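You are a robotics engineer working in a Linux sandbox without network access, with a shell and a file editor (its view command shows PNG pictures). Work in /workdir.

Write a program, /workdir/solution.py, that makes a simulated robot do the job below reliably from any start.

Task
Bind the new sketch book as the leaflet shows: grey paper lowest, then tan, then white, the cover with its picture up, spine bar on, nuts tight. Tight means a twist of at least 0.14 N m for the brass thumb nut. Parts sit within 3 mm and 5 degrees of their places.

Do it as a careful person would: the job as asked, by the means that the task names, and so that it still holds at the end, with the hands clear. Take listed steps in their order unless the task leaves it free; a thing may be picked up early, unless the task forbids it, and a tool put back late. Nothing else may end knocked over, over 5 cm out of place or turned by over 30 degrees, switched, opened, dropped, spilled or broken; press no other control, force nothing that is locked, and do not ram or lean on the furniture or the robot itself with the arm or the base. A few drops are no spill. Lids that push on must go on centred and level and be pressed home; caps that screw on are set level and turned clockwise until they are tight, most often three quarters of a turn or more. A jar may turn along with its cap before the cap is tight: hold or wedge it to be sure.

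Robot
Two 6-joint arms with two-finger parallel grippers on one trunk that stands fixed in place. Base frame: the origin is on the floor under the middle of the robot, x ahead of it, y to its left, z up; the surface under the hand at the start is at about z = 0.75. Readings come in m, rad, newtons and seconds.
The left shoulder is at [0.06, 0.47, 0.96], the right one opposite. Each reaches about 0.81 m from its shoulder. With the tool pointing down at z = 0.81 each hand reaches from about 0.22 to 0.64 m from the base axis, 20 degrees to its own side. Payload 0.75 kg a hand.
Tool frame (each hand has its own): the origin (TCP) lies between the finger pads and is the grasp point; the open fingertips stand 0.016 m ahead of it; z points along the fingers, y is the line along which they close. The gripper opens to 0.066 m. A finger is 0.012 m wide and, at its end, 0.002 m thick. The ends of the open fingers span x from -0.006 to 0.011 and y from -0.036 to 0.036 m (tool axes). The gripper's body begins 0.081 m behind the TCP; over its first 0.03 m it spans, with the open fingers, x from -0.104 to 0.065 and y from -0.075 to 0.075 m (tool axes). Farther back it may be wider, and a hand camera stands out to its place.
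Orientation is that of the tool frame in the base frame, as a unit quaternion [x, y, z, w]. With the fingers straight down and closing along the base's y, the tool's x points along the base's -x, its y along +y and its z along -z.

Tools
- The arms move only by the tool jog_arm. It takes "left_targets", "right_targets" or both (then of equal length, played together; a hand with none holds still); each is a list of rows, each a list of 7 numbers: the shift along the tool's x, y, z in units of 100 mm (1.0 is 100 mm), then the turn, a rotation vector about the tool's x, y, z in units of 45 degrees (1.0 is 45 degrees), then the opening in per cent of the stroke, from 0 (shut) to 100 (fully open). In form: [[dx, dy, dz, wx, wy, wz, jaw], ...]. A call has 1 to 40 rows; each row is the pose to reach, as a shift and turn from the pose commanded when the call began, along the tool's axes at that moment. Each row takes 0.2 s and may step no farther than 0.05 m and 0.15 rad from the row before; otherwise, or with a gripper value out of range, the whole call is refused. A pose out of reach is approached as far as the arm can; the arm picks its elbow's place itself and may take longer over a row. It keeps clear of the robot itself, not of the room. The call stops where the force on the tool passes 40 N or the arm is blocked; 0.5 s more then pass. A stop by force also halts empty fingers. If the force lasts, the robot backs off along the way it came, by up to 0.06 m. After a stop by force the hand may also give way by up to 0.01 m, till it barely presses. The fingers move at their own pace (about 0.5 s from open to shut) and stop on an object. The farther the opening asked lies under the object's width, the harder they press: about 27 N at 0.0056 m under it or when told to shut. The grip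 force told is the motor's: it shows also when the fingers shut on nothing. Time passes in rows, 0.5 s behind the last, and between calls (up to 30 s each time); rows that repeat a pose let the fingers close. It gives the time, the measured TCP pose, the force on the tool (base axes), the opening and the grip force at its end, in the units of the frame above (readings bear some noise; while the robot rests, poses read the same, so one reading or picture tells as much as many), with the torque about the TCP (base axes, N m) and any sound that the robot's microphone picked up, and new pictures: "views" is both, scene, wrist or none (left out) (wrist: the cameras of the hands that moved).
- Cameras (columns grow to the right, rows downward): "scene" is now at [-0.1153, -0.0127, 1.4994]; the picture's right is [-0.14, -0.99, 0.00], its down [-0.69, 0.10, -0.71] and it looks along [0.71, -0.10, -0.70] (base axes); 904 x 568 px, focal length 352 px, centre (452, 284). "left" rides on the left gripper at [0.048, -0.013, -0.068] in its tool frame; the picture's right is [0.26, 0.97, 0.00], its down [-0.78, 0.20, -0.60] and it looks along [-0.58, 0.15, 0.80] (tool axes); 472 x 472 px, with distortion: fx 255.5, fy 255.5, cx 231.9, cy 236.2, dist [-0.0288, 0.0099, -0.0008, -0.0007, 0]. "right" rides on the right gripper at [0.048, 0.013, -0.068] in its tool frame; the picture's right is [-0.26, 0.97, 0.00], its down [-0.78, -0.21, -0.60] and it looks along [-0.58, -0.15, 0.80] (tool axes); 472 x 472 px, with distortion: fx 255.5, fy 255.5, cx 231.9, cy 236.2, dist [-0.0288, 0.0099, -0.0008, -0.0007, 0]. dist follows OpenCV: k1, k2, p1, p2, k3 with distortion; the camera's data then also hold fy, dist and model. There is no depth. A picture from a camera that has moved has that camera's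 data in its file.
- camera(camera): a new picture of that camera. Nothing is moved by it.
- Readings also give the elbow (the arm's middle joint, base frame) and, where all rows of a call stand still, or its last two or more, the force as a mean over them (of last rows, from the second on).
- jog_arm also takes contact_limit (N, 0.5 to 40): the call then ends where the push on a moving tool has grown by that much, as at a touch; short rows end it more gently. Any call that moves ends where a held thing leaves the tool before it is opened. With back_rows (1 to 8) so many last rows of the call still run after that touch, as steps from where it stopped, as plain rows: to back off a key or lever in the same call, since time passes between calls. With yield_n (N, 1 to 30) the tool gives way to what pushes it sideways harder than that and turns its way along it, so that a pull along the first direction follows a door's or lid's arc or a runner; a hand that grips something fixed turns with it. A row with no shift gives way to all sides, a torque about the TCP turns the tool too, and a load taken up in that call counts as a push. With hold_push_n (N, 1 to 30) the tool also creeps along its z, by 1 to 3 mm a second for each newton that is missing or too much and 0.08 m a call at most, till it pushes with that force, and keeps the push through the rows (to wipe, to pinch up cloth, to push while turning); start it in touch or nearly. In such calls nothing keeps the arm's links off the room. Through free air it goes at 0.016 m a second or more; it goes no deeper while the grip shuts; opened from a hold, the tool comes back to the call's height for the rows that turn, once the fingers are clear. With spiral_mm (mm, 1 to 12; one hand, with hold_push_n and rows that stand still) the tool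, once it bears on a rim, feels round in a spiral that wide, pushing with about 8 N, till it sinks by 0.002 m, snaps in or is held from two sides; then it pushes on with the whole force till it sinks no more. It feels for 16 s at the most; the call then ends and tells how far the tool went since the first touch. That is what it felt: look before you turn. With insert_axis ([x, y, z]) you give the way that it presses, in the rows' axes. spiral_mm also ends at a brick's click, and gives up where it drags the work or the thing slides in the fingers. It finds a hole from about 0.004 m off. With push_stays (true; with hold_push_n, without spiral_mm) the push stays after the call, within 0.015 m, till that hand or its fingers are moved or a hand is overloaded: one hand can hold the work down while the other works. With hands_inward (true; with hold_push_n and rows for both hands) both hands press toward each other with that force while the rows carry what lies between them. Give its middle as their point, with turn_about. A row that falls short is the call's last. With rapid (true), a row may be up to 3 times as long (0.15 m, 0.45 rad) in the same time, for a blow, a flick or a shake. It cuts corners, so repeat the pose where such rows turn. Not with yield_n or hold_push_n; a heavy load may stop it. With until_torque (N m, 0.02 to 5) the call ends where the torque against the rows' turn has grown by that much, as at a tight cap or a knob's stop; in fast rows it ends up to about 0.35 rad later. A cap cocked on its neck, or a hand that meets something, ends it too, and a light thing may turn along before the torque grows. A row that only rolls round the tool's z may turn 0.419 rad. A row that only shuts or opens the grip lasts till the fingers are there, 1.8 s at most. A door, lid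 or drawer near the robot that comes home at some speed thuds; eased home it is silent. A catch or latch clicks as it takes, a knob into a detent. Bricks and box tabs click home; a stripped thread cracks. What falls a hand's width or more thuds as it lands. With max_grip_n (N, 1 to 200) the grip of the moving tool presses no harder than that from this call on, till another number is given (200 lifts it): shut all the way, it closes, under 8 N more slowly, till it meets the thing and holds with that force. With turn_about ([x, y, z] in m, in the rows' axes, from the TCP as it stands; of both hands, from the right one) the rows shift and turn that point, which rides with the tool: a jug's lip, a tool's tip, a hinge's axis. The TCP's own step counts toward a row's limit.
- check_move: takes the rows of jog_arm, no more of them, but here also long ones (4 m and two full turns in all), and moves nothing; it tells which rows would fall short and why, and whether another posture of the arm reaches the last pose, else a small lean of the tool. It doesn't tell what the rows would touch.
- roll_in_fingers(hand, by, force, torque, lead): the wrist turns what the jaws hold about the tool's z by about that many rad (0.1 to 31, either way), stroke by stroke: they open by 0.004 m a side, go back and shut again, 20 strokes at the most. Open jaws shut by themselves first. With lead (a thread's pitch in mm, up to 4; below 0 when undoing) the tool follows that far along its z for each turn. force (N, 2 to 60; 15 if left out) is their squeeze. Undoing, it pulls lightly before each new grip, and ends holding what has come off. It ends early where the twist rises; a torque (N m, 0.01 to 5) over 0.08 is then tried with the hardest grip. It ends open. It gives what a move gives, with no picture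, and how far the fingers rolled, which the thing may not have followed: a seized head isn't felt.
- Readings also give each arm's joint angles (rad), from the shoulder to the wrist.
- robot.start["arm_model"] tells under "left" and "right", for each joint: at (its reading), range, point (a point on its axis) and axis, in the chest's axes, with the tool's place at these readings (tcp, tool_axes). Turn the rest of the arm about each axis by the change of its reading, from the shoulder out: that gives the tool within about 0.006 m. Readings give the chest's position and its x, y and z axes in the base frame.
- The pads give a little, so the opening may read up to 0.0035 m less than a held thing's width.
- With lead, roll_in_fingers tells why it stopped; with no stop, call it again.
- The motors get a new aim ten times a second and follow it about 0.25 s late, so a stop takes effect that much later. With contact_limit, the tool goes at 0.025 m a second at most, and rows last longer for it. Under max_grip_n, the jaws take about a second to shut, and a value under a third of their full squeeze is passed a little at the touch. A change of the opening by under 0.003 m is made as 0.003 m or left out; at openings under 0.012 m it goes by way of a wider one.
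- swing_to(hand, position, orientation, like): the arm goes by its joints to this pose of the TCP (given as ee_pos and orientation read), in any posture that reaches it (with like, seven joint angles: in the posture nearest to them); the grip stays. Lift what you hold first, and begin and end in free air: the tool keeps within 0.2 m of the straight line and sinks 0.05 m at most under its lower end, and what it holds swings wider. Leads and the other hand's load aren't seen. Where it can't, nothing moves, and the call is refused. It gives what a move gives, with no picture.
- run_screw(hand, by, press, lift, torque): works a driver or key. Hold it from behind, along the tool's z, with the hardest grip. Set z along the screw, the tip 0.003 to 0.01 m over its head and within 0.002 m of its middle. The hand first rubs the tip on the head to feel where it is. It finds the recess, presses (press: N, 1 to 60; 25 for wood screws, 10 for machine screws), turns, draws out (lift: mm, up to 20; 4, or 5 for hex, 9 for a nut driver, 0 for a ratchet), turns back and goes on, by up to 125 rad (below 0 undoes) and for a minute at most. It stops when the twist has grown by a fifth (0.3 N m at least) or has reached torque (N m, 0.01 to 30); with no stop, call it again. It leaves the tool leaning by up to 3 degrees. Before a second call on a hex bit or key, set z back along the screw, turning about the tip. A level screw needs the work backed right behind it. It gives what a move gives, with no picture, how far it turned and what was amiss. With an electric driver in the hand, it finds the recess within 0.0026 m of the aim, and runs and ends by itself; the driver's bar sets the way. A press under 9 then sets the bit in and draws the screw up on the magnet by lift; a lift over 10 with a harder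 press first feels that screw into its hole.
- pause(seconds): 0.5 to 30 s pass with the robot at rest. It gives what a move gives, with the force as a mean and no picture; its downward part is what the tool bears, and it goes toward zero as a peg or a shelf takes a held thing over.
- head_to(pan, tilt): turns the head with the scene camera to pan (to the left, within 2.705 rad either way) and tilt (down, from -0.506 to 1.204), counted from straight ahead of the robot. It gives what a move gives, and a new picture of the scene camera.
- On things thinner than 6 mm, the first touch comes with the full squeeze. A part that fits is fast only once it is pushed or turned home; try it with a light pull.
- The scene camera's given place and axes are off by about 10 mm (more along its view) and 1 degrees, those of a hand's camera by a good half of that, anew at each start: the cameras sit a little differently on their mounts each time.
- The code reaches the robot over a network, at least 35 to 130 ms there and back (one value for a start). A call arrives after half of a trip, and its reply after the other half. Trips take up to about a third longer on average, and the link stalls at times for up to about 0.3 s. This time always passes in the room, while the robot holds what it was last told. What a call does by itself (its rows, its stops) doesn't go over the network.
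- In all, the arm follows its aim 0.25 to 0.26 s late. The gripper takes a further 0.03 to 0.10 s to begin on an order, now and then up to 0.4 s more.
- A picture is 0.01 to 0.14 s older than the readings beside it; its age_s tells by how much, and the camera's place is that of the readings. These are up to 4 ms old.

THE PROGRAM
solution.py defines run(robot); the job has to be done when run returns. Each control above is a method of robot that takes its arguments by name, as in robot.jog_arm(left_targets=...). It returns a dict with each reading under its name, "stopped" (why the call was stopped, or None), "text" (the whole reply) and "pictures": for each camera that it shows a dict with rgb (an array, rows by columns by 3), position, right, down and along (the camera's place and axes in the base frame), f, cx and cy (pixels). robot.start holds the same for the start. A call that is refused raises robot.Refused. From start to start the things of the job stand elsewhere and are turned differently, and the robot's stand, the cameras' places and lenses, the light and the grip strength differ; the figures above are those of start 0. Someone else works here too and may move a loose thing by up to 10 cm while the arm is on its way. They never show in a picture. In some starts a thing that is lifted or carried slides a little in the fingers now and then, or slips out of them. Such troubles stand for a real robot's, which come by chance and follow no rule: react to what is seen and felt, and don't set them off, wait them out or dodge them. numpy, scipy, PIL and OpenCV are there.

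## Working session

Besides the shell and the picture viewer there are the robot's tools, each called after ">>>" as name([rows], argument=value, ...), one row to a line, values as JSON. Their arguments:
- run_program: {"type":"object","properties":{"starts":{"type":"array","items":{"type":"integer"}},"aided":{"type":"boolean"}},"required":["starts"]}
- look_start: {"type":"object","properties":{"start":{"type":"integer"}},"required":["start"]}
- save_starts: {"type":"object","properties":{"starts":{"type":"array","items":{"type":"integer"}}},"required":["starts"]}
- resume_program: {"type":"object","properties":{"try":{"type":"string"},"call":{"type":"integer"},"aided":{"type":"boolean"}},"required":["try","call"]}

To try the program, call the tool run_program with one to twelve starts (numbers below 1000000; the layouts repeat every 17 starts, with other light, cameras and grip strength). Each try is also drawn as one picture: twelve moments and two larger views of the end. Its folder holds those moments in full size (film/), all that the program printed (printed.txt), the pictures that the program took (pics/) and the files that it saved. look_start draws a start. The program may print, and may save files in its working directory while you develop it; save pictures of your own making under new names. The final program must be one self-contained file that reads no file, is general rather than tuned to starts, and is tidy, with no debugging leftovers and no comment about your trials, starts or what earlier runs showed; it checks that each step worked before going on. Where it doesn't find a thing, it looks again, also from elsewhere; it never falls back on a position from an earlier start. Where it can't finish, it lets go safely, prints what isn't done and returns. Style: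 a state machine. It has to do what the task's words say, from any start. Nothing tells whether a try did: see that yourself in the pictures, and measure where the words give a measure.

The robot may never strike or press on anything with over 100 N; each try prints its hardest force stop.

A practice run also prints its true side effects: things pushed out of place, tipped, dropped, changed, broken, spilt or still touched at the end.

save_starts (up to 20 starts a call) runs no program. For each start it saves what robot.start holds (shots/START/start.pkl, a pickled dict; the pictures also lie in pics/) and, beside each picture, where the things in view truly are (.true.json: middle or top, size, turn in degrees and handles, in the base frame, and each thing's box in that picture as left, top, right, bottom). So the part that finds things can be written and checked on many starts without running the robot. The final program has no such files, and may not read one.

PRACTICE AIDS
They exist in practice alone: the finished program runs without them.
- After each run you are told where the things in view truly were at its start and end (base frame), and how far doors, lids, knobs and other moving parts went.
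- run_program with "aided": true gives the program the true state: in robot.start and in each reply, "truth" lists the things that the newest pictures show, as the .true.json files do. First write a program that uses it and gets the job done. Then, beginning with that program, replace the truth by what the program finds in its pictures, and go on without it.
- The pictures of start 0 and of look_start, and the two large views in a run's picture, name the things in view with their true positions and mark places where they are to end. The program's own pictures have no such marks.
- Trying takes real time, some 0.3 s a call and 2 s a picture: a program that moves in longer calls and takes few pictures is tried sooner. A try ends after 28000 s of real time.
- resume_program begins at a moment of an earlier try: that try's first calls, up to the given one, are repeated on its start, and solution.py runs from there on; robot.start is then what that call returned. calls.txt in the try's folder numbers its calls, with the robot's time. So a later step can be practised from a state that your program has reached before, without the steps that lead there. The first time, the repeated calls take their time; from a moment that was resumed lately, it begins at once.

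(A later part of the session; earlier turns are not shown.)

```bash
cd /workdir && ls runs | tail -20; grep -v "^    fit" runs/057_start74/log.txt | head -150 | cut -c1-200
```

```text
055_start64
056_start53
056_start57
056_start64
056_start67
056_start68
056_start69
057_start59
057_start70
057_start71
057_start72
057_start73
057_start74
057_start75
057_start76
057_start77
057_start78
057_start79
057_start80
reg
[0 0s] == find_board
[6 9s]      truth back[0.425, -0.095, 0.804] y-90.0 t0 spin[0.415, 0.08, 0.776] y-90.0 t0 bras[0.299, 0.025, 0.769] y-146.0 t0 bras[0.373, 0.123, 0.769] y121.0 t0 bras[0.422, 0.293, 0.756] y125.0 t0
[7 9s]      truth back[0.425, -0.095, 0.804] y-90.0 t0 spin[0.415, 0.08, 0.776] y-90.0 t0 bras[0.299, 0.025, 0.769] y-146.0 t0 bras[0.373, 0.123, 0.769] y121.0 t0 bras[0.422, 0.293, 0.756] y125.0 t0
[8 9s]      truth back[0.425, -0.095, 0.804] y-90.0 t0 spin[0.415, 0.08, 0.776] y-90.0 t0 bras[0.299, 0.025, 0.769] y-146.0 t0 bras[0.373, 0.123, 0.769] y121.0 t0 bras[0.422, 0.293, 0.756] y125.0 t0
[8 9s] == survey
[10 13s]      truth back[0.425, -0.095, 0.804] y-90.0 t0 spin[0.415, 0.08, 0.776] y-90.0 t0 bras[0.299, 0.025, 0.769] y-146.0 t0 bras[0.373, 0.123, 0.769] y121.0 t0 bras[0.422, 0.293, 0.756] y125.0 t0
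[12 16s]      truth back[0.425, -0.095, 0.804] y-90.0 t0 spin[0.415, 0.08, 0.776] y-90.0 t0 bras[0.299, 0.025, 0.769] y-146.0 t0 bras[0.373, 0.123, 0.769] y121.0 t0 bras[0.422, 0.293, 0.756] y125.0 t0
[14 18s]      truth back[0.425, -0.095, 0.804] y-90.0 t0 spin[0.415, 0.08, 0.776] y-90.0 t0 bras[0.299, 0.025, 0.769] y-146.0 t0 bras[0.373, 0.123, 0.769] y121.0 t0 bras[0.422, 0.293, 0.756] y125.0 t0
[16 22s]      truth back[0.425, -0.095, 0.804] y-90.0 t0 spin[0.415, 0.08, 0.776] y-90.0 t0 bras[0.299, 0.025, 0.769] y-146.0 t0 bras[0.373, 0.123, 0.769] y121.0 t0 bras[0.422, 0.293, 0.756] y125.0 t0
[18 24s]      truth back[0.425, -0.095, 0.804] y-90.0 t0 spin[0.415, 0.08, 0.776] y-90.0 t0 bras[0.299, 0.025, 0.769] y-146.0 t0 bras[0.373, 0.123, 0.769] y121.0 t0 bras[0.422, 0.293, 0.756] y125.0 t0
[20 26s]      truth back[0.425, -0.095, 0.804] y-90.0 t0 spin[0.415, 0.08, 0.776] y-90.0 t0 bras[0.299, 0.025, 0.769] y-146.0 t0 bras[0.373, 0.123, 0.769] y121.0 t0 bras[0.422, 0.293, 0.756] y125.0 t0
[20 26s] == study_rack
[22 28s]      truth back[0.425, -0.095, 0.804] y-90.0 t0 spin[0.415, 0.08, 0.776] y-90.0 t0 bras[0.299, 0.025, 0.769] y-146.0 t0 bras[0.373, 0.123, 0.769] y121.0 t0 bras[0.422, 0.293, 0.756] y125.0 t0
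[22 28s] slot white paper 0.55 [151.  17.  26.] 21
[22 28s] slot white paper 0.69 [95.  6. 10.] 30
[22 28s] slot front cover 0.66 [32.  7.  9.] 30
[22 28s] slot tan paper 0.73 [103.  52.  59.] 30
[22 28s] == take_up
[22 28s] == take_plate
[26 40s]      truth back[0.425, -0.095, 0.804] y-90.0 t0 spin[0.415, 0.08, 0.776] y-90.0 t0 bras[0.299, 0.025, 0.769] y-146.0 t0 bras[0.373, 0.123, 0.769] y121.0 t0 bras[0.422, 0.293, 0.756] y125.0 t0
[26 40s] in rack [0.6 1.2 0.3 | 0.1 0.2 0.2] 1.0
[29 44s] width 0.0042 21.5 [0.5 -0.8 0.4 | 0.2 0.1 0.2]
[31 48s] == carry_plate
[32 53s] == bring_plate
[33 53s]      truth back[0.425, -0.095, 0.804] y-90.0 t0 spin[0.415, 0.08, 0.776] y-90.0 t0 bras[0.299, 0.025, 0.769] y-146.0 t0 bras[0.373, 0.123, 0.769] y121.0 t0 bras[0.422, 0.293, 0.756] y125.0 t0
[33 53s] book [0.2 -0.3 0.0 | -0.0 -0.0 0.1] 0.75
[34 53s]      truth back[0.425, -0.095, 0.804] y-90.0 t0 spin[0.415, 0.08, 0.776] y-90.0 t0 bras[0.299, 0.025, 0.769] y-146.0 t0 bras[0.373, 0.123, 0.769] y121.0 t0 bras[0.422, 0.293, 0.756] y125.0 t0
[34 53s] in hand [0.1 -1.9 -2.5 | 0.1 0.2 -0.3] 0.9 [ -48.8 -122.7    4.2]
[35 57s] == thread_part
[36 57s]      truth back[0.425, -0.095, 0.804] y-90.0 t0 spin[0.415, 0.08, 0.776] y-90.0 t0 bras[0.299, 0.025, 0.769] y-146.0 t0 bras[0.373, 0.123, 0.769] y121.0 t0 bras[0.422, 0.293, 0.756] y125.0 t0
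[36 57s] holes [[-0.1, -33.3, 24.0], [-0.1, -33.3, 23.5], [-0.1, -33.3, 23.1]] aim 5.0 aside [0. 0. 0.] [-1.3, -4.6, 4.4]
[38 58s]      truth back[0.425, -0.095, 0.804] y-90.0 t0 spin[0.415, 0.08, 0.776] y-90.0 t0 bras[0.299, 0.025, 0.769] y-146.0 t0 bras[0.373, 0.123, 0.769] y121.0 t0 bras[0.422, 0.293, 0.756] y125.0 t0
[38 58s] holes [[3.0, -1.8, 1.7], [3.0, -2.2, 1.8], [3.0, -2.6, 1.8]] aim 4.0 aside [0. 0. 0.] [-1.2, -4.0, 3.5]
[40 60s]      truth back[0.425, -0.095, 0.804] y-90.0 t0 spin[0.415, 0.08, 0.776] y-90.0 t0 bras[0.299, 0.025, 0.769] y-146.0 t0 bras[0.373, 0.123, 0.769] y121.0 t0 bras[0.422, 0.293, 0.756] y125.0 t0
[40 60s] holes [[1.0, 0.2, 4.4], [1.0, 0.2, 4.2], [1.0, 0.2, 4.1]] aim 4.0 aside [0. 0. 0.] [2.4, 3.6, -8.1]
[42 61s]      truth back[0.425, -0.095, 0.804] y-90.0 t0 spin[0.415, 0.08, 0.776] y-90.0 t0 bras[0.299, 0.025, 0.769] y-146.0 t0 bras[0.373, 0.123, 0.769] y121.0 t0 bras[0.422, 0.293, 0.756] y125.0 t0
[42 61s] holes [[0.8, -1.0, -0.5], [0.8, -1.0, -0.4], [0.8, -1.0, -0.4]] aim -0.6 aside [0. 0. 0.] [-1.2, -3.5, 4.0]
[44 62s]      truth back[0.425, -0.095, 0.804] y-90.0 t0 spin[0.415, 0.08, 0.776] y-90.0 t0 bras[0.299, 0.025, 0.769] y-146.0 t0 bras[0.373, 0.123, 0.769] y121.0 t0 bras[0.422, 0.293, 0.756] y125.0 t0
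[44 62s] holes [[-0.3, -0.0, -5.1], [-0.3, 0.0, -5.2], [-0.3, 0.0, -5.2]] aim -5.4 aside [0. 0. 0.] [-1.6, -3.7, 3.8]
[44 62s] == release_plate
[47 69s] == check_part
[48 69s]      truth back[0.424, -0.096, 0.804] y-90.0 t0 spin[0.415, 0.08, 0.776] y-90.0 t0 bras[0.299, 0.025, 0.769] y-146.0 t0 bras[0.373, 0.123, 0.769] y121.0 t0 bras[0.422, 0.293, 0.756] y125.0 t0
[48 69s] posts [-0.2 -0.8 0.0 | -0.0 -0.0 0.2] 0.88
[48 69s] seated [-0.2 -0.2 0.7 | 0.1 -0.0 -0.6] 0.99
[48 69s] colour [143. 145. 137.] [np.float64(0.15), np.float64(1.02)]
[48 69s] == take_plate
[51 75s]      truth back[0.424, -0.096, 0.804] y-90.0 t0 spin[0.415, 0.08, 0.776] y-90.0 t0 bras[0.299, 0.025, 0.769] y-146.0 t0 bras[0.373, 0.123, 0.769] y121.0 t0 bras[0.422, 0.293, 0.756] y125.0 t0
[51 75s] in rack [0.1 -0.4 -0.2 | 0.0 0.1 0.2] 0.98
[53 78s] width 0.0042 20.9 [1.5 -1.0 0.4 | 0.2 0.1 0.1]
[55 84s] == carry_plate
[56 89s] == bring_plate
[57 89s]      truth back[0.424, -0.096, 0.804] y-90.0 t0 spin[0.415, 0.08, 0.776] y-90.0 t0 bras[0.299, 0.025, 0.769] y-146.0 t0 bras[0.373, 0.123, 0.769] y121.0 t0 bras[0.422, 0.293, 0.756] y125.0 t0
[57 89s] book [-0.3 -0.9 0.0 | -0.0 0.0 0.1] 0.9
[58 89s]      truth back[0.424, -0.096, 0.804] y-90.0 t0 spin[0.415, 0.08, 0.776] y-90.0 t0 bras[0.299, 0.025, 0.769] y-146.0 t0 bras[0.373, 0.123, 0.769] y121.0 t0 bras[0.422, 0.293, 0.756] y125.0 t0
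[58 89s] in hand [2.5 -1.0 -4.8 | -0.2 0.5 -0.6] 0.93 [ -51.1 -123.     5.4]
[59 93s] == thread_part
[60 93s]      truth back[0.424, -0.096, 0.804] y-90.0 t0 spin[0.415, 0.08, 0.776] y-90.0 t0 bras[0.299, 0.025, 0.769] y-146.0 t0 bras[0.373, 0.123, 0.769] y121.0 t0 bras[0.422, 0.293, 0.756] y125.0 t0
[60 93s] holes [[1.4, -36.1, 26.1], [1.4, -36.4, 26.1], [1.4, -36.8, 26.2]] aim 5.0 aside [0. 0. 0.] [-2.0, -4.2, 2.5]
[62 95s]      truth back[0.424, -0.096, 0.804] y-90.0 t0 spin[0.415, 0.08, 0.776] y-90.0 t0 bras[0.299, 0.025, 0.769] y-146.0 t0 bras[0.373, 0.123, 0.769] y121.0 t0 bras[0.422, 0.293, 0.756] y125.0 t0
[62 95s] holes [[1.4, -2.1, 2.8], [1.4, -2.1, 2.9], [1.4, -2.1, 2.9]] aim 4.0 aside [0. 0. 0.] [-1.4, -4.1, 4.7]
[64 96s]      truth back[0.424, -0.096, 0.804] y-90.0 t0 spin[0.415, 0.08, 0.776] y-90.0 t0 bras[0.299, 0.025, 0.769] y-146.0 t0 bras[0.373, 0.123, 0.769] y121.0 t0 bras[0.422, 0.293, 0.756] y125.0 t0
[64 96s] holes [[1.5, -0.8, 3.1], [1.5, -0.9, 3.1], [1.5, -1.0, 3.2]] aim 2.9 aside [0. 0. 0.] [-2.5, -4.4, 4.0]
[66 97s]      truth back[0.424, -0.096, 0.804] y-90.0 t0 spin[0.415, 0.08, 0.776] y-90.0 t0 bras[0.299, 0.025, 0.769] y-146.0 t0 bras[0.373, 0.123, 0.769] y121.0 t0 bras[0.422, 0.293, 0.756] y125.0 t0
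[66 97s] holes [[1.5, -0.5, 3.1], [1.5, -0.6, 3.2], [1.5, -0.6, 3.2]] aim 3.0 aside [0. 0. 0.] [-2.4, -3.8, 3.9]
[68 98s]      truth back[0.424, -0.096, 0.804] y-90.0 t0 spin[0.415, 0.08, 0.776] y-90.0 t0 bras[0.299, 0.025, 0.769] y-146.0 t0 bras[0.373, 0.123, 0.769] y121.0 t0 bras[0.422, 0.293, 0.756] y125.0 t0
[68 98s] holes [[-0.2, 1.0, 3.1], [-0.2, 1.1, 3.1], [-0.2, 1.3, 3.1]] aim 3.0 aside [0. 0. 0.] [-2.3, -3.4, 4.5]
[70 99s]      truth back[0.424, -0.096, 0.804] y-90.0 t0 spin[0.415, 0.08, 0.776] y-90.0 t0 bras[0.299, 0.025, 0.769] y-146.0 t0 bras[0.373, 0.123, 0.769] y121.0 t0 bras[0.422, 0.293, 0.756] y125.0 t0
[70 99s] holes [[0.3, 0.5, -1.6], [0.3, 0.5, -1.7], [0.3, 0.4, -1.7]] aim -1.9 aside [0. 0. 0.] [-1.9, -3.8, 5.2]
[72 100s]      truth back[0.425, -0.095, 0.804] y-90.0 t0 spin[0.415, 0.08, 0.776] y-90.0 t0 bras[0.299, 0.025, 0.769] y-146.0 t0 bras[0.373, 0.123, 0.769] y121.0 t0 bras[0.422, 0.293, 0.756] y125.0 t
[72 100s] holes [[-0.4, 0.6, -6.9], [-0.4, 0.7, -7.1], [-0.4, 0.7, -7.4]] aim -6.6 aside [0. 0. 0.] [-2.7, -3.9, 4.0]
[72 100s] == release_plate
[75 107s] == check_part
[78 109s]      truth back[0.424, -0.094, 0.804] y-90.0 t0 spin[0.415, 0.08, 0.776] y-90.0 t0 bras[0.299, 0.025, 0.769] y-146.0 t0 bras[0.373, 0.123, 0.769] y121.0 t0 bras[0.422, 0.293, 0.756] y125.0 t
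[78 109s] posts [-0.6 0.1 0.0 | 0.0 -0.0 0.2] 0.69
[78 109s] seated [-0.8 -2.0 0.6 | 0.5 0.1 -1.2] 0.87
[78 109s] colour [198. 166. 111.] [np.float64(0.22), np.float64(0.78)]
[78 109s] == take_plate
[81 113s]      truth back[0.424, -0.094, 0.804] y-90.0 t0 spin[0.415, 0.08, 0.776] y-90.0 t0 bras[0.299, 0.025, 0.769] y-146.0 t0 bras[0.373, 0.123, 0.769] y121.0 t0 bras[0.422, 0.293, 0.756] y125.0 t
[81 113s] in rack [0.3 -0.1 0.3 | 0.0 0.2 0.4] 0.94
[84 117s] width 0.0042 21.2 [0.6 0.2 1.3 | 0.1 0.2 -0.1]
[86 121s] == carry_plate
[87 126s] == bring_plate
[88 126s]      truth back[0.424, -0.094, 0.804] y-90.0 t0 spin[0.415, 0.08, 0.776] y-90.0 t0 bras[0.299, 0.025, 0.769] y-146.0 t0 bras[0.373, 0.123, 0.769] y121.0 t0 bras[0.422, 0.293, 0.756] y125.0 t
[88 126s] book [-0.7 0.3 0.0 | -0.0 0.0 0.1] 0.63
[89 126s]      truth back[0.424, -0.094, 0.804] y-90.0 t0 spin[0.415, 0.08, 0.776] y-90.0 t0 bras[0.299, 0.025, 0.769] y-146.0 t0 bras[0.373, 0.123, 0.769] y121.0 t0 bras[0.422, 0.293, 0.756] y125.0 t
[89 126s] in hand [0.8 -0.7 -1.0 | -0.1 -0.1 -0.6] 0.8 [ -48.1 -123.6    3.7]
[90 129s] == thread_part
[91 129s]      truth back[0.424, -0.094, 0.804] y-90.0 t0 spin[0.415, 0.08, 0.776] y-90.0 t0 bras[0.299, 0.025, 0.769] y-146.0 t0 bras[0.373, 0.123, 0.769] y121.0 t0 bras[0.422, 0.293, 0.756] y125.0 t
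[91 129s] holes [[-0.8, -32.1, 24.1], [-0.8, -32.2, 23.6], [-0.8, -32.4, 23.1]] aim 5.0 aside [0. 0. 0.] [-1.8, -3.5, 4.6]
[93 131s]      truth back[0.424, -0.094, 0.804] y-90.0 t0 spin[0.415, 0.08, 0.776] y-90.0 t0 bras[0.299, 0.025, 0.769] y-146.0 t0 bras[0.373, 0.123, 0.769] y121.0 t0 bras[0.422, 0.293, 0.756] y125.0 t
[93 131s] holes [[-0.4, -1.1, 5.0], [-0.4, -0.9, 4.9], [-0.4, -0.7, 4.9]] aim 4.0 aside [0. 0. 0.] [-1.2, -2.9, 3.6]
[95 132s]      truth back[0.424, -0.094, 0.804] y-90.0 t0 spin[0.415, 0.08, 0.776] y-90.0 t0 bras[0.299, 0.025, 0.769] y-146.0 t0 bras[0.373, 0.123, 0.769] y121.0 t0 bras[0.422, 0.293, 0.756] y125.0 t
[95 132s] holes [[0.2, 0.0, -0.4], [0.2, 0.1, -0.4], [0.2, 0.3, -0.4]] aim -0.0 aside [0. 0. 0.] [-2.1, -3.1, 4.8]
[97 133s]      truth back[0.424, -0.094, 0.804] y-90.0 t0 spin[0.415, 0.08, 0.776] y-90.0 t0 bras[0.299, 0.025, 0.769] y-146.0 t0 bras[0.373, 0.123, 0.769] y121.0 t0 bras[0.422, 0.293, 0.756] y125.0 t
[97 133s] holes [[-0.0, -0.5, -6.2], [-0.0, -0.3, -6.0], [-0.0, -0.2, -5.9]] aim -5.4 aside [0. 0. 0.] [-2.9, -4.1, 4.7]
[97 133s] == release_plate
[100 140s] == check_part
[101 140s]      truth back[0.424, -0.094, 0.804] y-90.0 t0 spin[0.415, 0.08, 0.776] y-90.0 t0 bras[0.299, 0.025, 0.769] y-146.0 t0 bras[0.373, 0.123, 0.769] y121.0 t0 bras[0.422, 0.293, 0.756] y125.0 
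[101 140s] posts [-0.5 0.2 0.0 | -0.0 0.0 0.2] 0.88
[101 140s] seated [-0.8 0.0 0.7 | 0.1 0.2 -1.4] 0.99
[101 140s] colour [222. 220. 206.] [np.float64(0.13), np.float64(0.88)]
[101 140s] == take_plate
[105 146s]      truth back[0.424, -0.094, 0.804] y-90.0 t0 spin[0.415, 0.08, 0.776] y-90.0 t0 bras[0.299, 0.025, 0.769] y-146.0 t0 bras[0.373, 0.123, 0.769] y121.0 t0 bras[0.422, 0.293, 0.756] y125.0 
[105 146s] in rack [0.2 0.2 -1.3 | -0.7 0.2 0.4] 1.0
[107 149s] width 0.0021 21.0 [-0.4 -1.8 0.4 | 0.0 0.0 0.2]
[109 154s] == carry_plate
[110 159s] == bring_plate
[111 159s]      truth back[0.424, -0.094, 0.804] y-90.0 t0 spin[0.415, 0.08, 0.776] y-90.0 t0 bras[0.299, 0.025, 0.769] y-146.0 t0 bras[0.373, 0.123, 0.769] y121.0 t0 bras[0.422, 0.293, 0.756] y125.0 
[111 159s] book [-0.5 0.2 0.0 | -0.0 0.0 0.2] 0.92
[112 159s]      truth back[0.424, -0.094, 0.804] y-90.0 t0 spin[0.415, 0.08, 0.776] y-90.0 t0 bras[0.299, 0.025, 0.769] y-146.0 t0 bras[0.373, 0.123, 0.769] y121.0 t0 bras[0.422, 0.293, 0.756] y125.0 
[112 159s] in hand [0.5 -0.4 -4.0 | -0.6 0.3 -0.5] 0.9 [ -40.3 -140.2    2.2]
[113 162s] == thread_part
[114 162s]      truth back[0.424, -0.094, 0.804] y-90.0 t0 spin[0.415, 0.08, 0.776] y-90.0 t0 bras[0.299, 0.025, 0.769] y-146.0 t0 bras[0.373, 0.123, 0.769] y121.0 t0 bras[0.422, 0.293, 0.756] y125.0 
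[114 162s] holes [[-0.3, -32.8, 22.9], [-0.3, -32.9, 22.6], [-0.3, -33.0, 22.2]] aim 5.0 aside [0. 0. 0.] [-2.2, -3.3, 4.1]
[116 164s]      truth back[0.424, -0.094, 0.804] y-90.0 t0 spin[0.415, 0.08, 0.776] y-90.0 t0 bras[0.299, 0.025, 0.769] y-146.0 t0 bras[0.373, 0.123, 0.769] y121.0 t0 bras[0.422, 0.293, 0.756] y125.0 
[116 164s] holes [[0.2, 0.6, 2.4], [0.2, 0.6, 2.5], [0.2, 0.7, 2.6]] aim 4.0 aside [0. 0. 0.] [-1.0, -3.3, 3.5]
[118 165s]      truth back[0.424, -0.094, 0.804] y-90.0 t0 spin[0.415, 0.08, 0.776] y-90.0 t0 bras[0.299, 0.025, 0.769] y-146.0 t0 bras[0.373, 0.123, 0.769] y121.0 t0 bras[0.422, 0.293, 0.756] y125.0 
[118 165s] holes [[0.1, 0.1, -3.1], [0.1, -0.1, -3.4], [0.1, -0.2, -3.7]] aim -2.4 aside [0. 0. 0.] [-1.1, -3.3, 4.2]
[120 166s]      truth back[0.424, -0.094, 0.804] y-90.0 t0 spin[0.415, 0.08, 0.776] y-90.0 t0 bras[0.299, 0.025, 0.769] y-146.0 t0 bras[0.373, 0.123, 0.769] y121.0 t0 bras[0.422, 0.293, 0.756] y125.0 
[120 166s] holes [[0.4, -0.7, -7.5], [0.4, -0.6, -7.7], [0.4, -0.6, -8.0]] aim -8.0 aside [0. 0. 0.] [-2.5, -1.3, 5.1]
[120 166s] == release_plate
[123 173s] == check_part
[124 173s]      truth back[0.424, -0.094, 0.804] y-90.0 t0 spin[0.415, 0.08, 0.776] y-90.0 t0 bras[0.299, 0.025, 0.769] y-146.0 t0 bras[0.373, 0.123, 0.769] y121.0 t0 bras[0.422, 0.293, 0.756] y125.0 
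[124 173s] posts [-0.7 0.5 0.0 | -0.0 0.0 0.1] 0.74
[124 173s] seated [-0.9 -1.5 0.0 | 0.1 -0.1 -0.2] 0.96
[124 173s] colour [64. 65. 64.] [np.float64(0.26), np.float64(1.11)]
[124 173s] picture 232.75958 74.15951
[124 173s] == find_bar
[127 180s]      truth back[0.424, -0.094, 0.804] y-90.0 t0 spin[0.415, 0.08, 0.776] y-90.0 t0 bras[0.299, 0.025, 0.769] y-146.0 t0 bras[0.373, 0.123, 0.769] y121.0 t0 bras[0.422, 0.293, 0.756] y125.0 
[127 180s] == take_bar
[130 184s]      truth back[0.424, -0.094, 0.804] y-90.0 t0 spin[0.415, 0.08, 0.776] y-90.0 t0 bras[0.299, 0.025, 0.769] y-146.0 t0 bras[0.373, 0.123, 0.769] y121.0 t0 bras[0.422, 0.293, 0.756] y125.0 
[130 184s] bar [-9.4 174.8 9.6 | -0.0 -0.2 -0.1] [-9.7 175.0 10.4 | 0.5 0.1 0.0] 0.94
[132 185s]      truth back[0.424, -0.094, 0.804] y-90.0 t0 spin[0.415, 0.08, 0.776] y-90.0 t0 bras[0.299, 0.025, 0.769] y-146.0 t0 bras[0.373, 0.123, 0.769] y121.0 t0 bras[0.422, 0.293, 0.756] y125.0 
[132 185s] bar [-9.7 175.0 10.4 | 0.5 0.1 0.0] [-9.7 175.2 10.3 | 1.2 0.1 -0.0] 0.94
[136 189s] width 0.0231
[136 189s] == carry_bar
[140 193s]      truth back[0.424, -0.094, 0.804] y-90.0 t0 spin[0.423, -0.016, 0.842] y-90.0 t1 bras[0.299, 0.025, 0.769] y-146.0 t0 bras[0.373, 0.123, 0.769] y121.0 t0 bras[0.422, 0.293, 0.756] y125.
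[140 193s] in hand [-0.4 -1.8 0.6 | -1.4 -0.2 -0.1] 0.97 [ 0.6 -0.2 15.2]
[140 193s] == thread_part
[141 193s]      truth back[0.424, -0.094, 0.804] y-90.0 t0 spin[0.423, -0.016, 0.841] y-90.0 t1 bras[0.299, 0.025, 0.769] y-146.0 t0 bras[0.373, 0.123, 0.769] y121.0 t0 bras[0.422, 0.293, 0.756] y125.
[141 193s] holes [[-2.3, -3.2, 15.7], [-2.3, -3.4, 15.8], [-2.3, -3.6, 15.9]] aim 5.0 aside [0. 0. 0.] [1.0, -3.0, 2.0]
[143 196s]      truth back[0.424, -0.094, 0.804] y-90.0 t0 spin[0.427, -0.014, 0.831] y-90.0 t0 bras[0.299, 0.025, 0.769] y-146.0 t0 bras[0.373, 0.123, 0.769] y121.0 t0 bras[0.422, 0.293, 0.756] y125.
[143 196s] holes [[2.0, -1.3, 5.0], [2.0, -1.2, 5.1], [2.0, -1.1, 5.2]] aim 4.0 aside [0. 0. 0.] [-8.9, 13.1, -0.9]
[145 197s]      truth back[0.424, -0.094, 0.804] y-90.0 t0 spin[0.427, -0.013, 0.832] y-90.0 t0 bras[0.299, 0.025, 0.769] y-146.0 t0 bras[0.373, 0.123, 0.769] y121.0 t0 bras[0.422, 0.293, 0.756] y125.
[145 197s] holes [[1.8, -1.1, 6.3], [1.8, -1.0, 6.4], [1.8, -0.9, 6.5]] aim 3.0 aside [0. 0. 0.] [-0.9, 2.2, -2.7]
[147 198s]      truth back[0.424, -0.094, 0.804] y-90.0 t0 spin[0.425, -0.013, 0.827] y-90.0 t0 bras[0.299, 0.025, 0.769] y-146.0 t0 bras[0.373, 0.123, 0.769] y121.0 t0 bras[0.422, 0.293, 0.756] y125.
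[147 198s] holes [[0.3, -0.6, 1.3], [0.3, -0.5, 1.4], [0.3, -0.5, 1.5]] aim 3.0 aside [0. 0. 0.] [9.7, -13.5, -1.4]
[149 200s]      truth back[0.424, -0.094, 0.804] y-90.0 t0 spin[0.425, -0.013, 0.822] y-90.0 t0 bras[0.299, 0.025, 0.769] y-146.0 t0 bras[0.373, 0.123, 0.769] y121.0 t0 bras[0.422, 0.293, 0.756] y125.
[149 200s] holes [[0.4, -0.5, -3.3], [0.4, -0.4, -3.4], [0.4, -0.3, -3.5]] aim -3.5 aside [0. 0. 0.] [9.0, -14.6, -1.0]
[151 201s]      truth back[0.424, -0.094, 0.804] y-90.0 t0 spin[0.425, -0.013, 0.817] y-90.0 t1 bras[0.299, 0.025, 0.769] y-146.0 t0 bras[0.373, 0.123, 0.769] y121.0 t0 bras[0.422, 0.293, 0.756] y125.
```

```bash
cd /workdir && python - <<'E'
import re
prev=None
lines=open('runs/057_start74/log.txt').read().split('\n')
for i,l in enumerate(lines):
    m=re.search(r'truth back\[([^\]]*)\] y(\S+)',l)
    if m:
        p=[float(v) for v in m.group(1).split(',')]
        if prev and max(abs(a-b) for a,b in zip(p,prev))>0.002:
            print(i,l[:200])
        prev=p
E
grep -v "^    fit" runs/057_start74/log.txt | grep -v truth | awk 'NR>100' | cut -c1-170 | head -150
```

```text
390 [183 250s]      truth back[0.426, -0.094, 0.804] y-90.0 t0 spin[0.426, -0.013, 0.811] y-89.0 t0 bras[0.299, 0.025, 0.769] y-146.0 t0 bras[0.373, 0.123, 0.769] y121.0 t0 bras[0.425, -0.014, 0.828] y104
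395 [185 251s]      truth back[0.426, -0.096, 0.804] y-90.0 t0 spin[0.427, -0.015, 0.811] y-89.0 t0 bras[0.299, 0.025, 0.769] y-146.0 t0 bras[0.373, 0.123, 0.769] y121.0 t0 bras[0.426, -0.015, 0.826] y105
623 [327 444s]      truth back[0.413, -0.114, 0.804] y-90.0 t0 spin[0.413, -0.032, 0.811] y-90.0 t0 bras[0.285, 0.025, 0.769] y-145.0 t0 bras[0.459, -0.032, 0.826] y79.0 t0 bras[0.412, -0.033, 0.821] y108
636 [338 462s]      truth back[0.41, -0.114, 0.804] y-88.0 t0 spin[0.407, -0.033, 0.811] y-88.0 t0 bras[0.28, 0.027, 0.769] y-145.0 t0 bras[0.454, -0.032, 0.826] y168.0 t0 bras[0.407, -0.033, 0.821] y110.
648 [351 483s]      truth back[0.409, -0.091, 0.804] y-88.0 t0 spin[0.407, -0.009, 0.811] y-88.0 t0 bras[0.28, 0.027, 0.769] y-145.0 t0 bras[0.453, -0.008, 0.825] y-138.0 t0 bras[0.406, -0.01, 0.821] y110
762 [473 624s]      truth back[0.408, -0.089, 0.804] y-89.0 t0 spin[0.407, -0.007, 0.811] y-89.0 t0 bras[0.28, 0.027, 0.769] y-145.0 t0 bras[0.453, -0.007, 0.822] y-173.0 t0 bras[0.406, -0.008, 0.821] y10
908 [550 721s]      truth back[0.41, -0.092, 0.804] y-89.0 t0 spin[0.408, -0.01, 0.811] y-89.0 t0 bras[0.361, -0.012, 0.826] y-78.0 t0 bras[0.455, -0.01, 0.821] y98.0 t0 bras[0.408, -0.011, 0.821] y109.0 
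944 [578 766s]      truth back[0.408, -0.089, 0.804] y-89.0 t0 spin[0.406, -0.007, 0.811] y-89.0 t0 bras[0.359, -0.009, 0.823] y89.0 t0 bras[0.453, -0.007, 0.821] y98.0 t0 bras[0.406, -0.008, 0.821] y109.
956 [587 780s]      truth back[0.407, -0.087, 0.804] y-89.0 t0 spin[0.405, -0.005, 0.811] y-89.0 t0 bras[0.358, -0.007, 0.823] y133.0 t0 bras[0.452, -0.005, 0.821] y98.0 t0 bras[0.405, -0.006, 0.821] y109
[161 217s] spots [[-0.126, 0.12, 0.007], [-0.051, 0.218, 0.007], [-0.003, 0.389, -0.005]]
[161 217s] == study_nut
[168 231s] rest {0: np.float64(0.91), 40: np.float64(0.73), 85: np.float64(0.58), 180: np.float64(0.37)} [ -3.6 388.5  -5.9] [ 0. -0.  1.] tri [ -3.2 388.3  -4.4]
[168 231s] == take_nut
[172 239s] nut [-0.2 0.6 0.4 | -0.0 -0.0 0.0] 0.78
[174 240s] nut [-0.7 -0.1 0.2 | 0.0 -0.0 0.0] 0.82
[176 243s] width 0.0193
[177 243s]    not placed
[177 243s] nut [-2.0 -1.6 0.5 | 0.0 -0.0 -0.0] 0.85
[177 243s] in hand [-0.5 0.5 1.8 | 0.1 0.2 0.2] [ 3.9 -0.5 12.2] pitch 14
[177 243s] == carry_nut
[179 247s] == seat_nut
[180 247s]    slid [0.0 -0.1 0.5 | -0.0 0.0 -0.0] 0.88
[180 247s] posts [-0.5 0.8 0.0 | -0.0 -0.0 0.2] 0.62
[183 250s]    slid [0.6 -0.5 -0.5 | -0.0 -0.0 0.0] 0.78
[183 250s] nut-post [-1.7  0.5  2. ] aim 8.0 [-8.0, 9.8, -0.9] across 0.8 along -2.5
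[185 251s]    slid [-0.4 0.3 0.3 | 0.0 -0.0 -0.0] 0.87
[185 251s] nut-post [-0.6  0.6  1. ] aim -2.0 [-0.8, -2.9, 1.1] across 0.1 along -1.3
[187 254s] == turn_nut
[190 257s] book [-0.5 -0.7 0.0 | -0.0 -0.0 0.2] 0.56
[190 257s]   post [1.8 -1.2 0.8 | 0.0 0.0 -0.0] 0.52 0.288
[190 257s] nut on post [ 0.8 79.5 64.3] 0
[191 259s]    low tip [ 1.9  0.1 63.8] lean 7.1 j6 -2.71 w 30.0 0.1 F [9.8, -14.1, 0.4] Tz -0.01
[193 260s]    shut tip [ 1.  -1.5 62.4] lean 7.4 j6 -2.71 w 20.4 12.8 F [4.6, -6.2, 10.5] Tz -0.03
[194 265s]    turned 5.39 firm 0 height 63.6 tip [ 1.9 -0.7 58.9] lean 7.0 j6 2.68 w 19.3 11.0 F [4.5, -6.5, 5.0] Tz 0.03
[196 268s] == turn_nut
[198 271s] book [-0.5 0.3 0.0 | -0.0 -0.0 0.2] 0.55
[198 271s]   post [0.4 -1.2 0.7 | -0.0 -0.0 -0.0] 0.55 0.282
[198 271s] nut on post [-0.6 80.4 63.6] 0
[199 273s]    low tip [ 0.8  0.6 62.8] lean 6.3 j6 -2.69 w 30.2 0.0 F [-3.5, 3.8, 1.0] Tz 0.01
[201 274s]    shut tip [-0.   1.  62.7] lean 6.0 j6 -2.69 w 19.3 9.6 F [3.0, -3.5, 8.4] Tz -0.00
[202 279s]    turned 5.39 firm 0 height 62.9 tip [-0.5 -0.4 59.5] lean 6.1 j6 2.69 w 19.3 9.7 F [4.0, -6.0, 3.2] Tz 0.02
[204 281s] == turn_nut
[206 285s] book [-0.5 0.4 0.0 | -0.0 -0.0 0.2] 0.65
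[206 285s]   post [0.0 -1.3 1.3 | -0.0 -0.0 -0.0] 0.59 0.284
[206 285s] nut on post [-1.  80.6 62.9] 0
[209 288s]    low tip [ 0.  -0.  58.6] lean 6.0 j6 -2.69 w 30.2 0.0 F [10.5, -13.1, -1.5] Tz 0.02
[210 289s]    shut tip [ 2.1 -1.5 59.4] lean 6.4 j6 -2.68 w 19.7 12.0 F [-11.8, 15.9, -0.3] Tz 0.04
[211 294s]    turned 5.38 firm 0 height 62.2 tip [-0.1 -1.3 57.2] lean 6.1 j6 2.70 w 18.9 8.3 F [0.0, -0.2, 0.2] Tz 0.01
[213 296s] == turn_nut
[215 299s] book [-0.5 0.6 0.0 | -0.0 -0.0 0.2] 0.36
[215 299s]   post [0.0 -1.7 1.2 | -0.0 -0.0 0.0] 0.52 0.285
[215 299s] nut on post [-1.  80.5 62.2] 0
[216 301s]    low tip [-0.9  1.1 58.7] lean 5.8 j6 -2.70 w 30.0 0.0 F [-2.6, 4.4, 0.7] Tz -0.01
[217 302s]    shut tip [ 0.3  0.2 59.5] lean 6.1 j6 -2.70 w 19.3 9.9 F [-3.4, 4.3, 0.8] Tz -0.03
[218 306s]    turned 5.39 firm 0 height 61.5 tip [ 0.2 -1.1 58.1] lean 6.2 j6 2.69 w 19.3 9.9 F [3.8, -4.4, 3.4] Tz 0.02
[220 308s] == turn_nut
[222 312s] book [-0.5 0.4 0.0 | -0.0 -0.0 0.2] 0.39
[222 312s]   post [0.5 -1.7 1.5 | -0.0 0.0 -0.0] 0.52 0.281
[222 312s] nut on post [-0.6 80.3 61.5] 0
[223 314s]    low tip [ 0.3 -1.  60.2] lean 6.1 j6 -2.68 w 30.2 0.1 F [2.8, -3.6, 2.4] Tz 0.02
[224 315s]    shut tip [ 0.8 -1.7 59.7] lean 6.3 j6 -2.68 w 19.7 11.5 F [-10.3, 12.0, -1.2] Tz -0.02
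[225 319s]    turned 5.39 firm 0 height 60.9 tip [ 1.4 -2.5 58.6] lean 6.5 j6 2.71 w 19.3 10.8 F [0.3, -1.2, 1.2] Tz 0.03
[227 321s] == turn_nut
[229 324s] book [-0.5 0.4 0.0 | -0.0 -0.0 0.2] 0.29
[229 324s]   post [1.4 -1.9 0.5 | 0.0 0.0 -0.0] 0.53 0.275
[229 324s] nut on post [ 0.5 79.7 60.9] 0
[230 326s]    low tip [ 0.7 -0.9 59.7] lean 7.2 j6 -2.69 w 30.2 0.1 F [1.1, -0.6, 2.3] Tz 0.01
[231 327s]    shut tip [ 0.2 -0.3 59. ] lean 6.9 j6 -2.70 w 19.3 9.9 F [-0.8, 1.7, 0.0] Tz 0.00
[232 332s]    turned 5.39 firm 0 height 60.2 tip [ 0.  -0.7 57.5] lean 6.8 j6 2.69 w 19.3 10.4 F [-1.7, 4.1, -0.7] Tz 0.03
[234 334s] == turn_nut
[236 337s] book [-0.5 0.4 0.0 | -0.0 -0.0 0.2] 0.28
[236 337s]   post [1.2 -1.9 -1.0 | -0.0 -0.0 0.0] 0.78 0.25
[236 337s] nut on post [ 0.3 79.1 60.2] 0
[237 339s]    low tip [ 2.8 -0.6 59.1] lean 7.0 j6 -2.24 w 30.4 0.1 F [0.1, -1.2, 1.7] Tz 0.01
[238 340s]    shut tip [ 2.8 -0.7 56.4] lean 6.8 j6 -2.23 w 19.9 12.7 F [1.6, -5.3, 5.0] Tz 0.01
[239 344s]    turned 4.50 firm 0 height 59.6 tip [-0.6 -2.1 56.3] lean 6.5 j6 2.27 w 19.3 11.0 F [2.6, -5.8, 8.6] Tz 0.08
[241 346s] == turn_nut
[241 346s] == tighten_nut
[243 348s] book [-0.5 0.4 0.0 | -0.0 -0.0 0.2] 0.26
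[243 348s]   post [0.5 -1.9 0.7 | -0.0 -0.0 0.0] 0.71 0.272
[243 348s] nut on post [ 0.1 79.5 59.6] 0
[244 350s]    low tip [ 4.8 -0.7 60.1] lean 5.6 j6 -0.89 w 30.4 0.0 F [-10.1, 13.6, 0.2] Tz 0.05
[245 351s]    shut tip [ 4.3 -2.1 59.2] lean 5.5 j6 -0.89 w 19.1 21.3 F [2.0, -3.2, 6.6] Tz 0.03
[271 371s]    turned 1.80 firm 1 height 59.6 tip [-0.5 -8.  58.5] lean 6.1 j6 0.90 w 19.5 20.9 F [0.8, -4.4, 1.5] Tz 0.28
[271 371s]    twists [0.0, 0.05, 0.07, 0.14, 0.09, 0.15, 0.11, 0.15, 0.16, 0.17, 0.21, 0.21, 0.22, 0.26, 0.24, 0.2, 0.23, 0.2, 0.18, 0.14, 0.1, 0.06, 0.1, 0.16, 0.23, 0.2
[273 374s] == check_posts
[277 378s] book [-1.1 1.0 -0.0 | -0.0 -0.0 -0.7] 0.83
[277 378s]   post [0.1 0.7 -10.6 | -0.0 -0.0 -0.0] 0.44 0.043
[277 378s]   post [-0.0 0.0 -2.4 | -0.0 -0.0 -0.0] 0.79 0.195
[277 378s]   post [0.1 -0.1 1.1 | -0.0 -0.0 -0.0] 0.05 0.075
[277 378s] on posts {0.0: 0.0596} {0.0: 1} {0.0: 1}
[277 378s] == find_nuts
[280 384s] spots [[-0.126, 0.12, 0.007], [-0.052, 0.218, 0.007]]
[280 384s] == study_nut
[287 399s] rest {0: np.float64(0.79), 40: np.float64(0.65), 85: np.float64(0.48), 180: np.float64(0.21)} [-52.1 218.2   6.5] [-0. -0.  1.] tri [-52.1 218.1   8.6]
[287 399s] == take_nut
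[291 407s] nut [-0.6 0.4 0.5 | 0.0 0.0 -0.0] 0.8
[293 408s] nut [-0.4 0.6 0.5 | 0.0 0.0 0.0] 0.81
[299 414s] width 0.0195
[300 414s] nut [-0.9 -0.1 0.2 | 0.0 0.0 0.0] 0.85
[300 414s] in hand [-0.7 0.3 0.1 | 0.3 0.1 0.1] [ 4.2 -0.3 13.9] pitch 16
[300 414s] == carry_nut
[302 418s] == seat_nut
[303 418s]    slid [-0.1 -0.2 -0.1 | 0.0 0.0 -0.0] 0.83
[303 418s] posts [-0.4 -0.0 -0.0 | -0.0 0.0 -0.8] 0.76
[306 421s]    slid [0.1 -0.4 -0.1 | -0.0 0.0 -0.0] 0.85
[306 421s] nut-post [ 0.8 -2.9 12.4] aim 8.0 [10.9, -13.1, -0.2] across 11.0 along -6.5
[308 422s]    slid [-0.0 0.3 0.4 | -0.0 -0.0 0.0] 0.84
[308 422s] nut-post [-1.2 -0.2  8.6] aim 8.0 [9.1, -9.8, -1.7] across 5.9 along -6.5
[310 424s]    slid [-0.5 0.9 0.1 | -0.0 -0.0 0.0] 0.83
[310 424s] nut-post [-1.9  1.1  1.3] aim -2.0 [-5.7, 6.0, 5.0] across 0.7 along -2.5
[312 426s] == turn_nut
[315 429s] book [-0.4 0.2 -0.0 | -0.0 0.0 -0.8] 0.86
[315 429s]   post [0.2 -1.2 -0.2 | -0.0 -0.0 -0.0] 0.55 0.27
[315 429s] nut on post [47.8 79.4 64.3] 0
[319 432s]    low tip [-0.5  1.2 62.5] lean 15.0 j6 -2.68 w 30.0 0.0 F [-10.1, 11.6, 0.2] Tz -0.01
[321 435s]    shut tip [-1.7  5.1 59.7] lean 14.6 j6 -2.68 w 20.2 12.9 F [11.1, -11.3, 6.3] Tz -0.00
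[322 437s]    STOPPED jog_arm stopped in row 5 (left hand): the held thing left the tool; the commanded pose is now the measured one
[322 437s]    turned 1.14 firm 0 height 63.6 tip [ 9.9 15.9 59.8] lean 14.3 j6 -1.54 w 14.5 0.1 F [7.2, -8.1, 2.2] Tz -0.01
[324 439s] == turn_nut
[327 444s] book [-0.7 -19.9 -0.0 | -0.0 -0.0 -0.8] 0.42
[327 444s]   post [0.7 -1.1 0.3 | -0.0 -0.0 0.0] 0.61 0.263
[327 444s] nut on post [47.9 59.4 63.6] 0
[331 449s]    low tip [-5.8 -3.3 61.9] lean 15.5 j6 -2.70 w 30.4 0.6 F [10.0, -12.7, -0.5] Tz 0.01
[333 451s]    shut tip [-0.6 -1.  58.7] lean 16.2 j6 -2.71 w 19.5 12.0 F [9.4, -9.2, 8.7] Tz 0.09
[334 455s]    turned 5.39 firm 0 height 62.9 tip [-4.6 -1.3 55.2] lean 15.3 j6 2.68 w 19.3 11.2 F [7.1, -7.1, 8.7] Tz 0.07
[336 458s] == turn_nut
[338 462s] book [-0.7 -22.9 -0.0 | -0.0 -0.0 -0.8] 0.39
[338 462s]   post [-1.0 -0.4 0.6 | -0.0 -0.0 -0.0] 0.56 0.266
[338 462s] nut on post [46.3 57.2 62.9] 0
[342 466s]    low tip [-3.5 -2.  58.2] lean 16.1 j6 -2.69 w 30.2 0.1 F [-5.6, 7.4, -0.3] Tz -0.02
[345 469s]    shut tip [-1.2 -1.1 57.9] lean 16.8 j6 -2.65 w 19.3 9.7 F [4.6, -4.6, 3.0] Tz 0.04
[346 473s]    turned 5.39 firm 0 height 62.2 tip [-1.1  0.1 58.5] lean 16.2 j6 2.73 w 19.5 10.7 F [6.1, -7.7, 3.3] Tz 0.02
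[348 476s] == turn_nut
[351 483s] book [-0.7 2.1 -0.0 | -0.0 -0.0 -0.8] 0.57
[351 483s]   post [-1.1 -1.2 0.9 | 0.0 -0.0 0.0] 0.49 0.284
[351 483s] nut on post [46.1 81.6 62.2] 0
[352 485s]    low tip [-1.5  0.3 60.9] lean 10.8 j6 -2.68 w 30.4 0.2 F [11.1, -13.1, -1.8] Tz 0.02
[353 486s]    shut tip [-2.3  0.7 59.2] lean 10.6 j6 -2.68 w 19.7 12.4 F [-11.9, 12.0, -0.7] Tz -0.01
[354 490s]    turned 5.39 firm 0 height 61.5 tip [-2.4  0.8 58.3] lean 10.4 j6 2.71 w 19.3 11.5 F [-10.8, 11.2, -0.3] Tz 0.02
[356 493s] == turn_nut
[358 496s] book [-0.7 3.1 -0.0 | -0.0 -0.0 -0.8] 0.4
[358 496s]   post [-0.4 -1.2 0.7 | -0.0 0.0 -0.0] 0.56 0.276
[358 496s] nut on post [46.9 82.5 61.5] 0
[360 499s]    low tip [-0.1  0.9 56.6] lean 9.8 j6 -2.69 w 30.4 0.0 F [-6.1, 7.5, 1.3] Tz 0.03
[361 500s]    shut tip [-0.2  0.3 56.7] lean 9.9 j6 -2.69 w 19.3 10.1 F [1.9, -1.5, 5.9] Tz -0.03
[362 504s]    turned 5.39 firm 0 height 60.9 tip [-2.6 -1.2 54.5] lean 9.7 j6 2.71 w 19.3 9.9 F [-0.7, -0.4, 0.8] Tz 0.04
[364 506s] == turn_nut
[366 510s] book [-0.7 2.6 -0.0 | -0.0 -0.0 -0.8] 0.53
[366 510s]   post [0.2 -0.8 0.9 | 0.0 0.0 -0.0] 0.5 0.283
[366 510s] nut on post [47.4 82.5 60.9] 0
[368 512s]    low tip [ 0.6  1.2 58. ] lean 9.8 j6 -2.68 w 30.2 0.1 F [-10.6, 12.6, 0.4] Tz 0.02
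[369 513s]    shut tip [ 0.3  0.9 58. ] lean 9.8 j6 -2.68 w 19.7 12.7 F [-7.6, 7.1, 0.4] Tz 0.01
[370 518s]    turned 5.39 firm 0 height 60.2 tip [-1.3 -1.5 56.9] lean 10.1 j6 2.71 w 19.3 11.4 F [2.5, -2.3, 0.8] Tz 0.06
[372 520s] == turn_nut
[374 523s] book [-0.7 1.1 -0.0 | -0.0 -0.0 -0.8] 0.44
[374 523s]   post [-0.5 0.4 1.2 | 0.0 0.0 0.0] 0.81 0.248
[374 523s] nut on post [47.  82.4 60.2] 0
[377 526s]    low tip [-1.   2.7 59. ] lean 9.9 j6 -2.24 w 30.2 0.1 F [10.4, -13.6, -0.3] Tz -0.00
```

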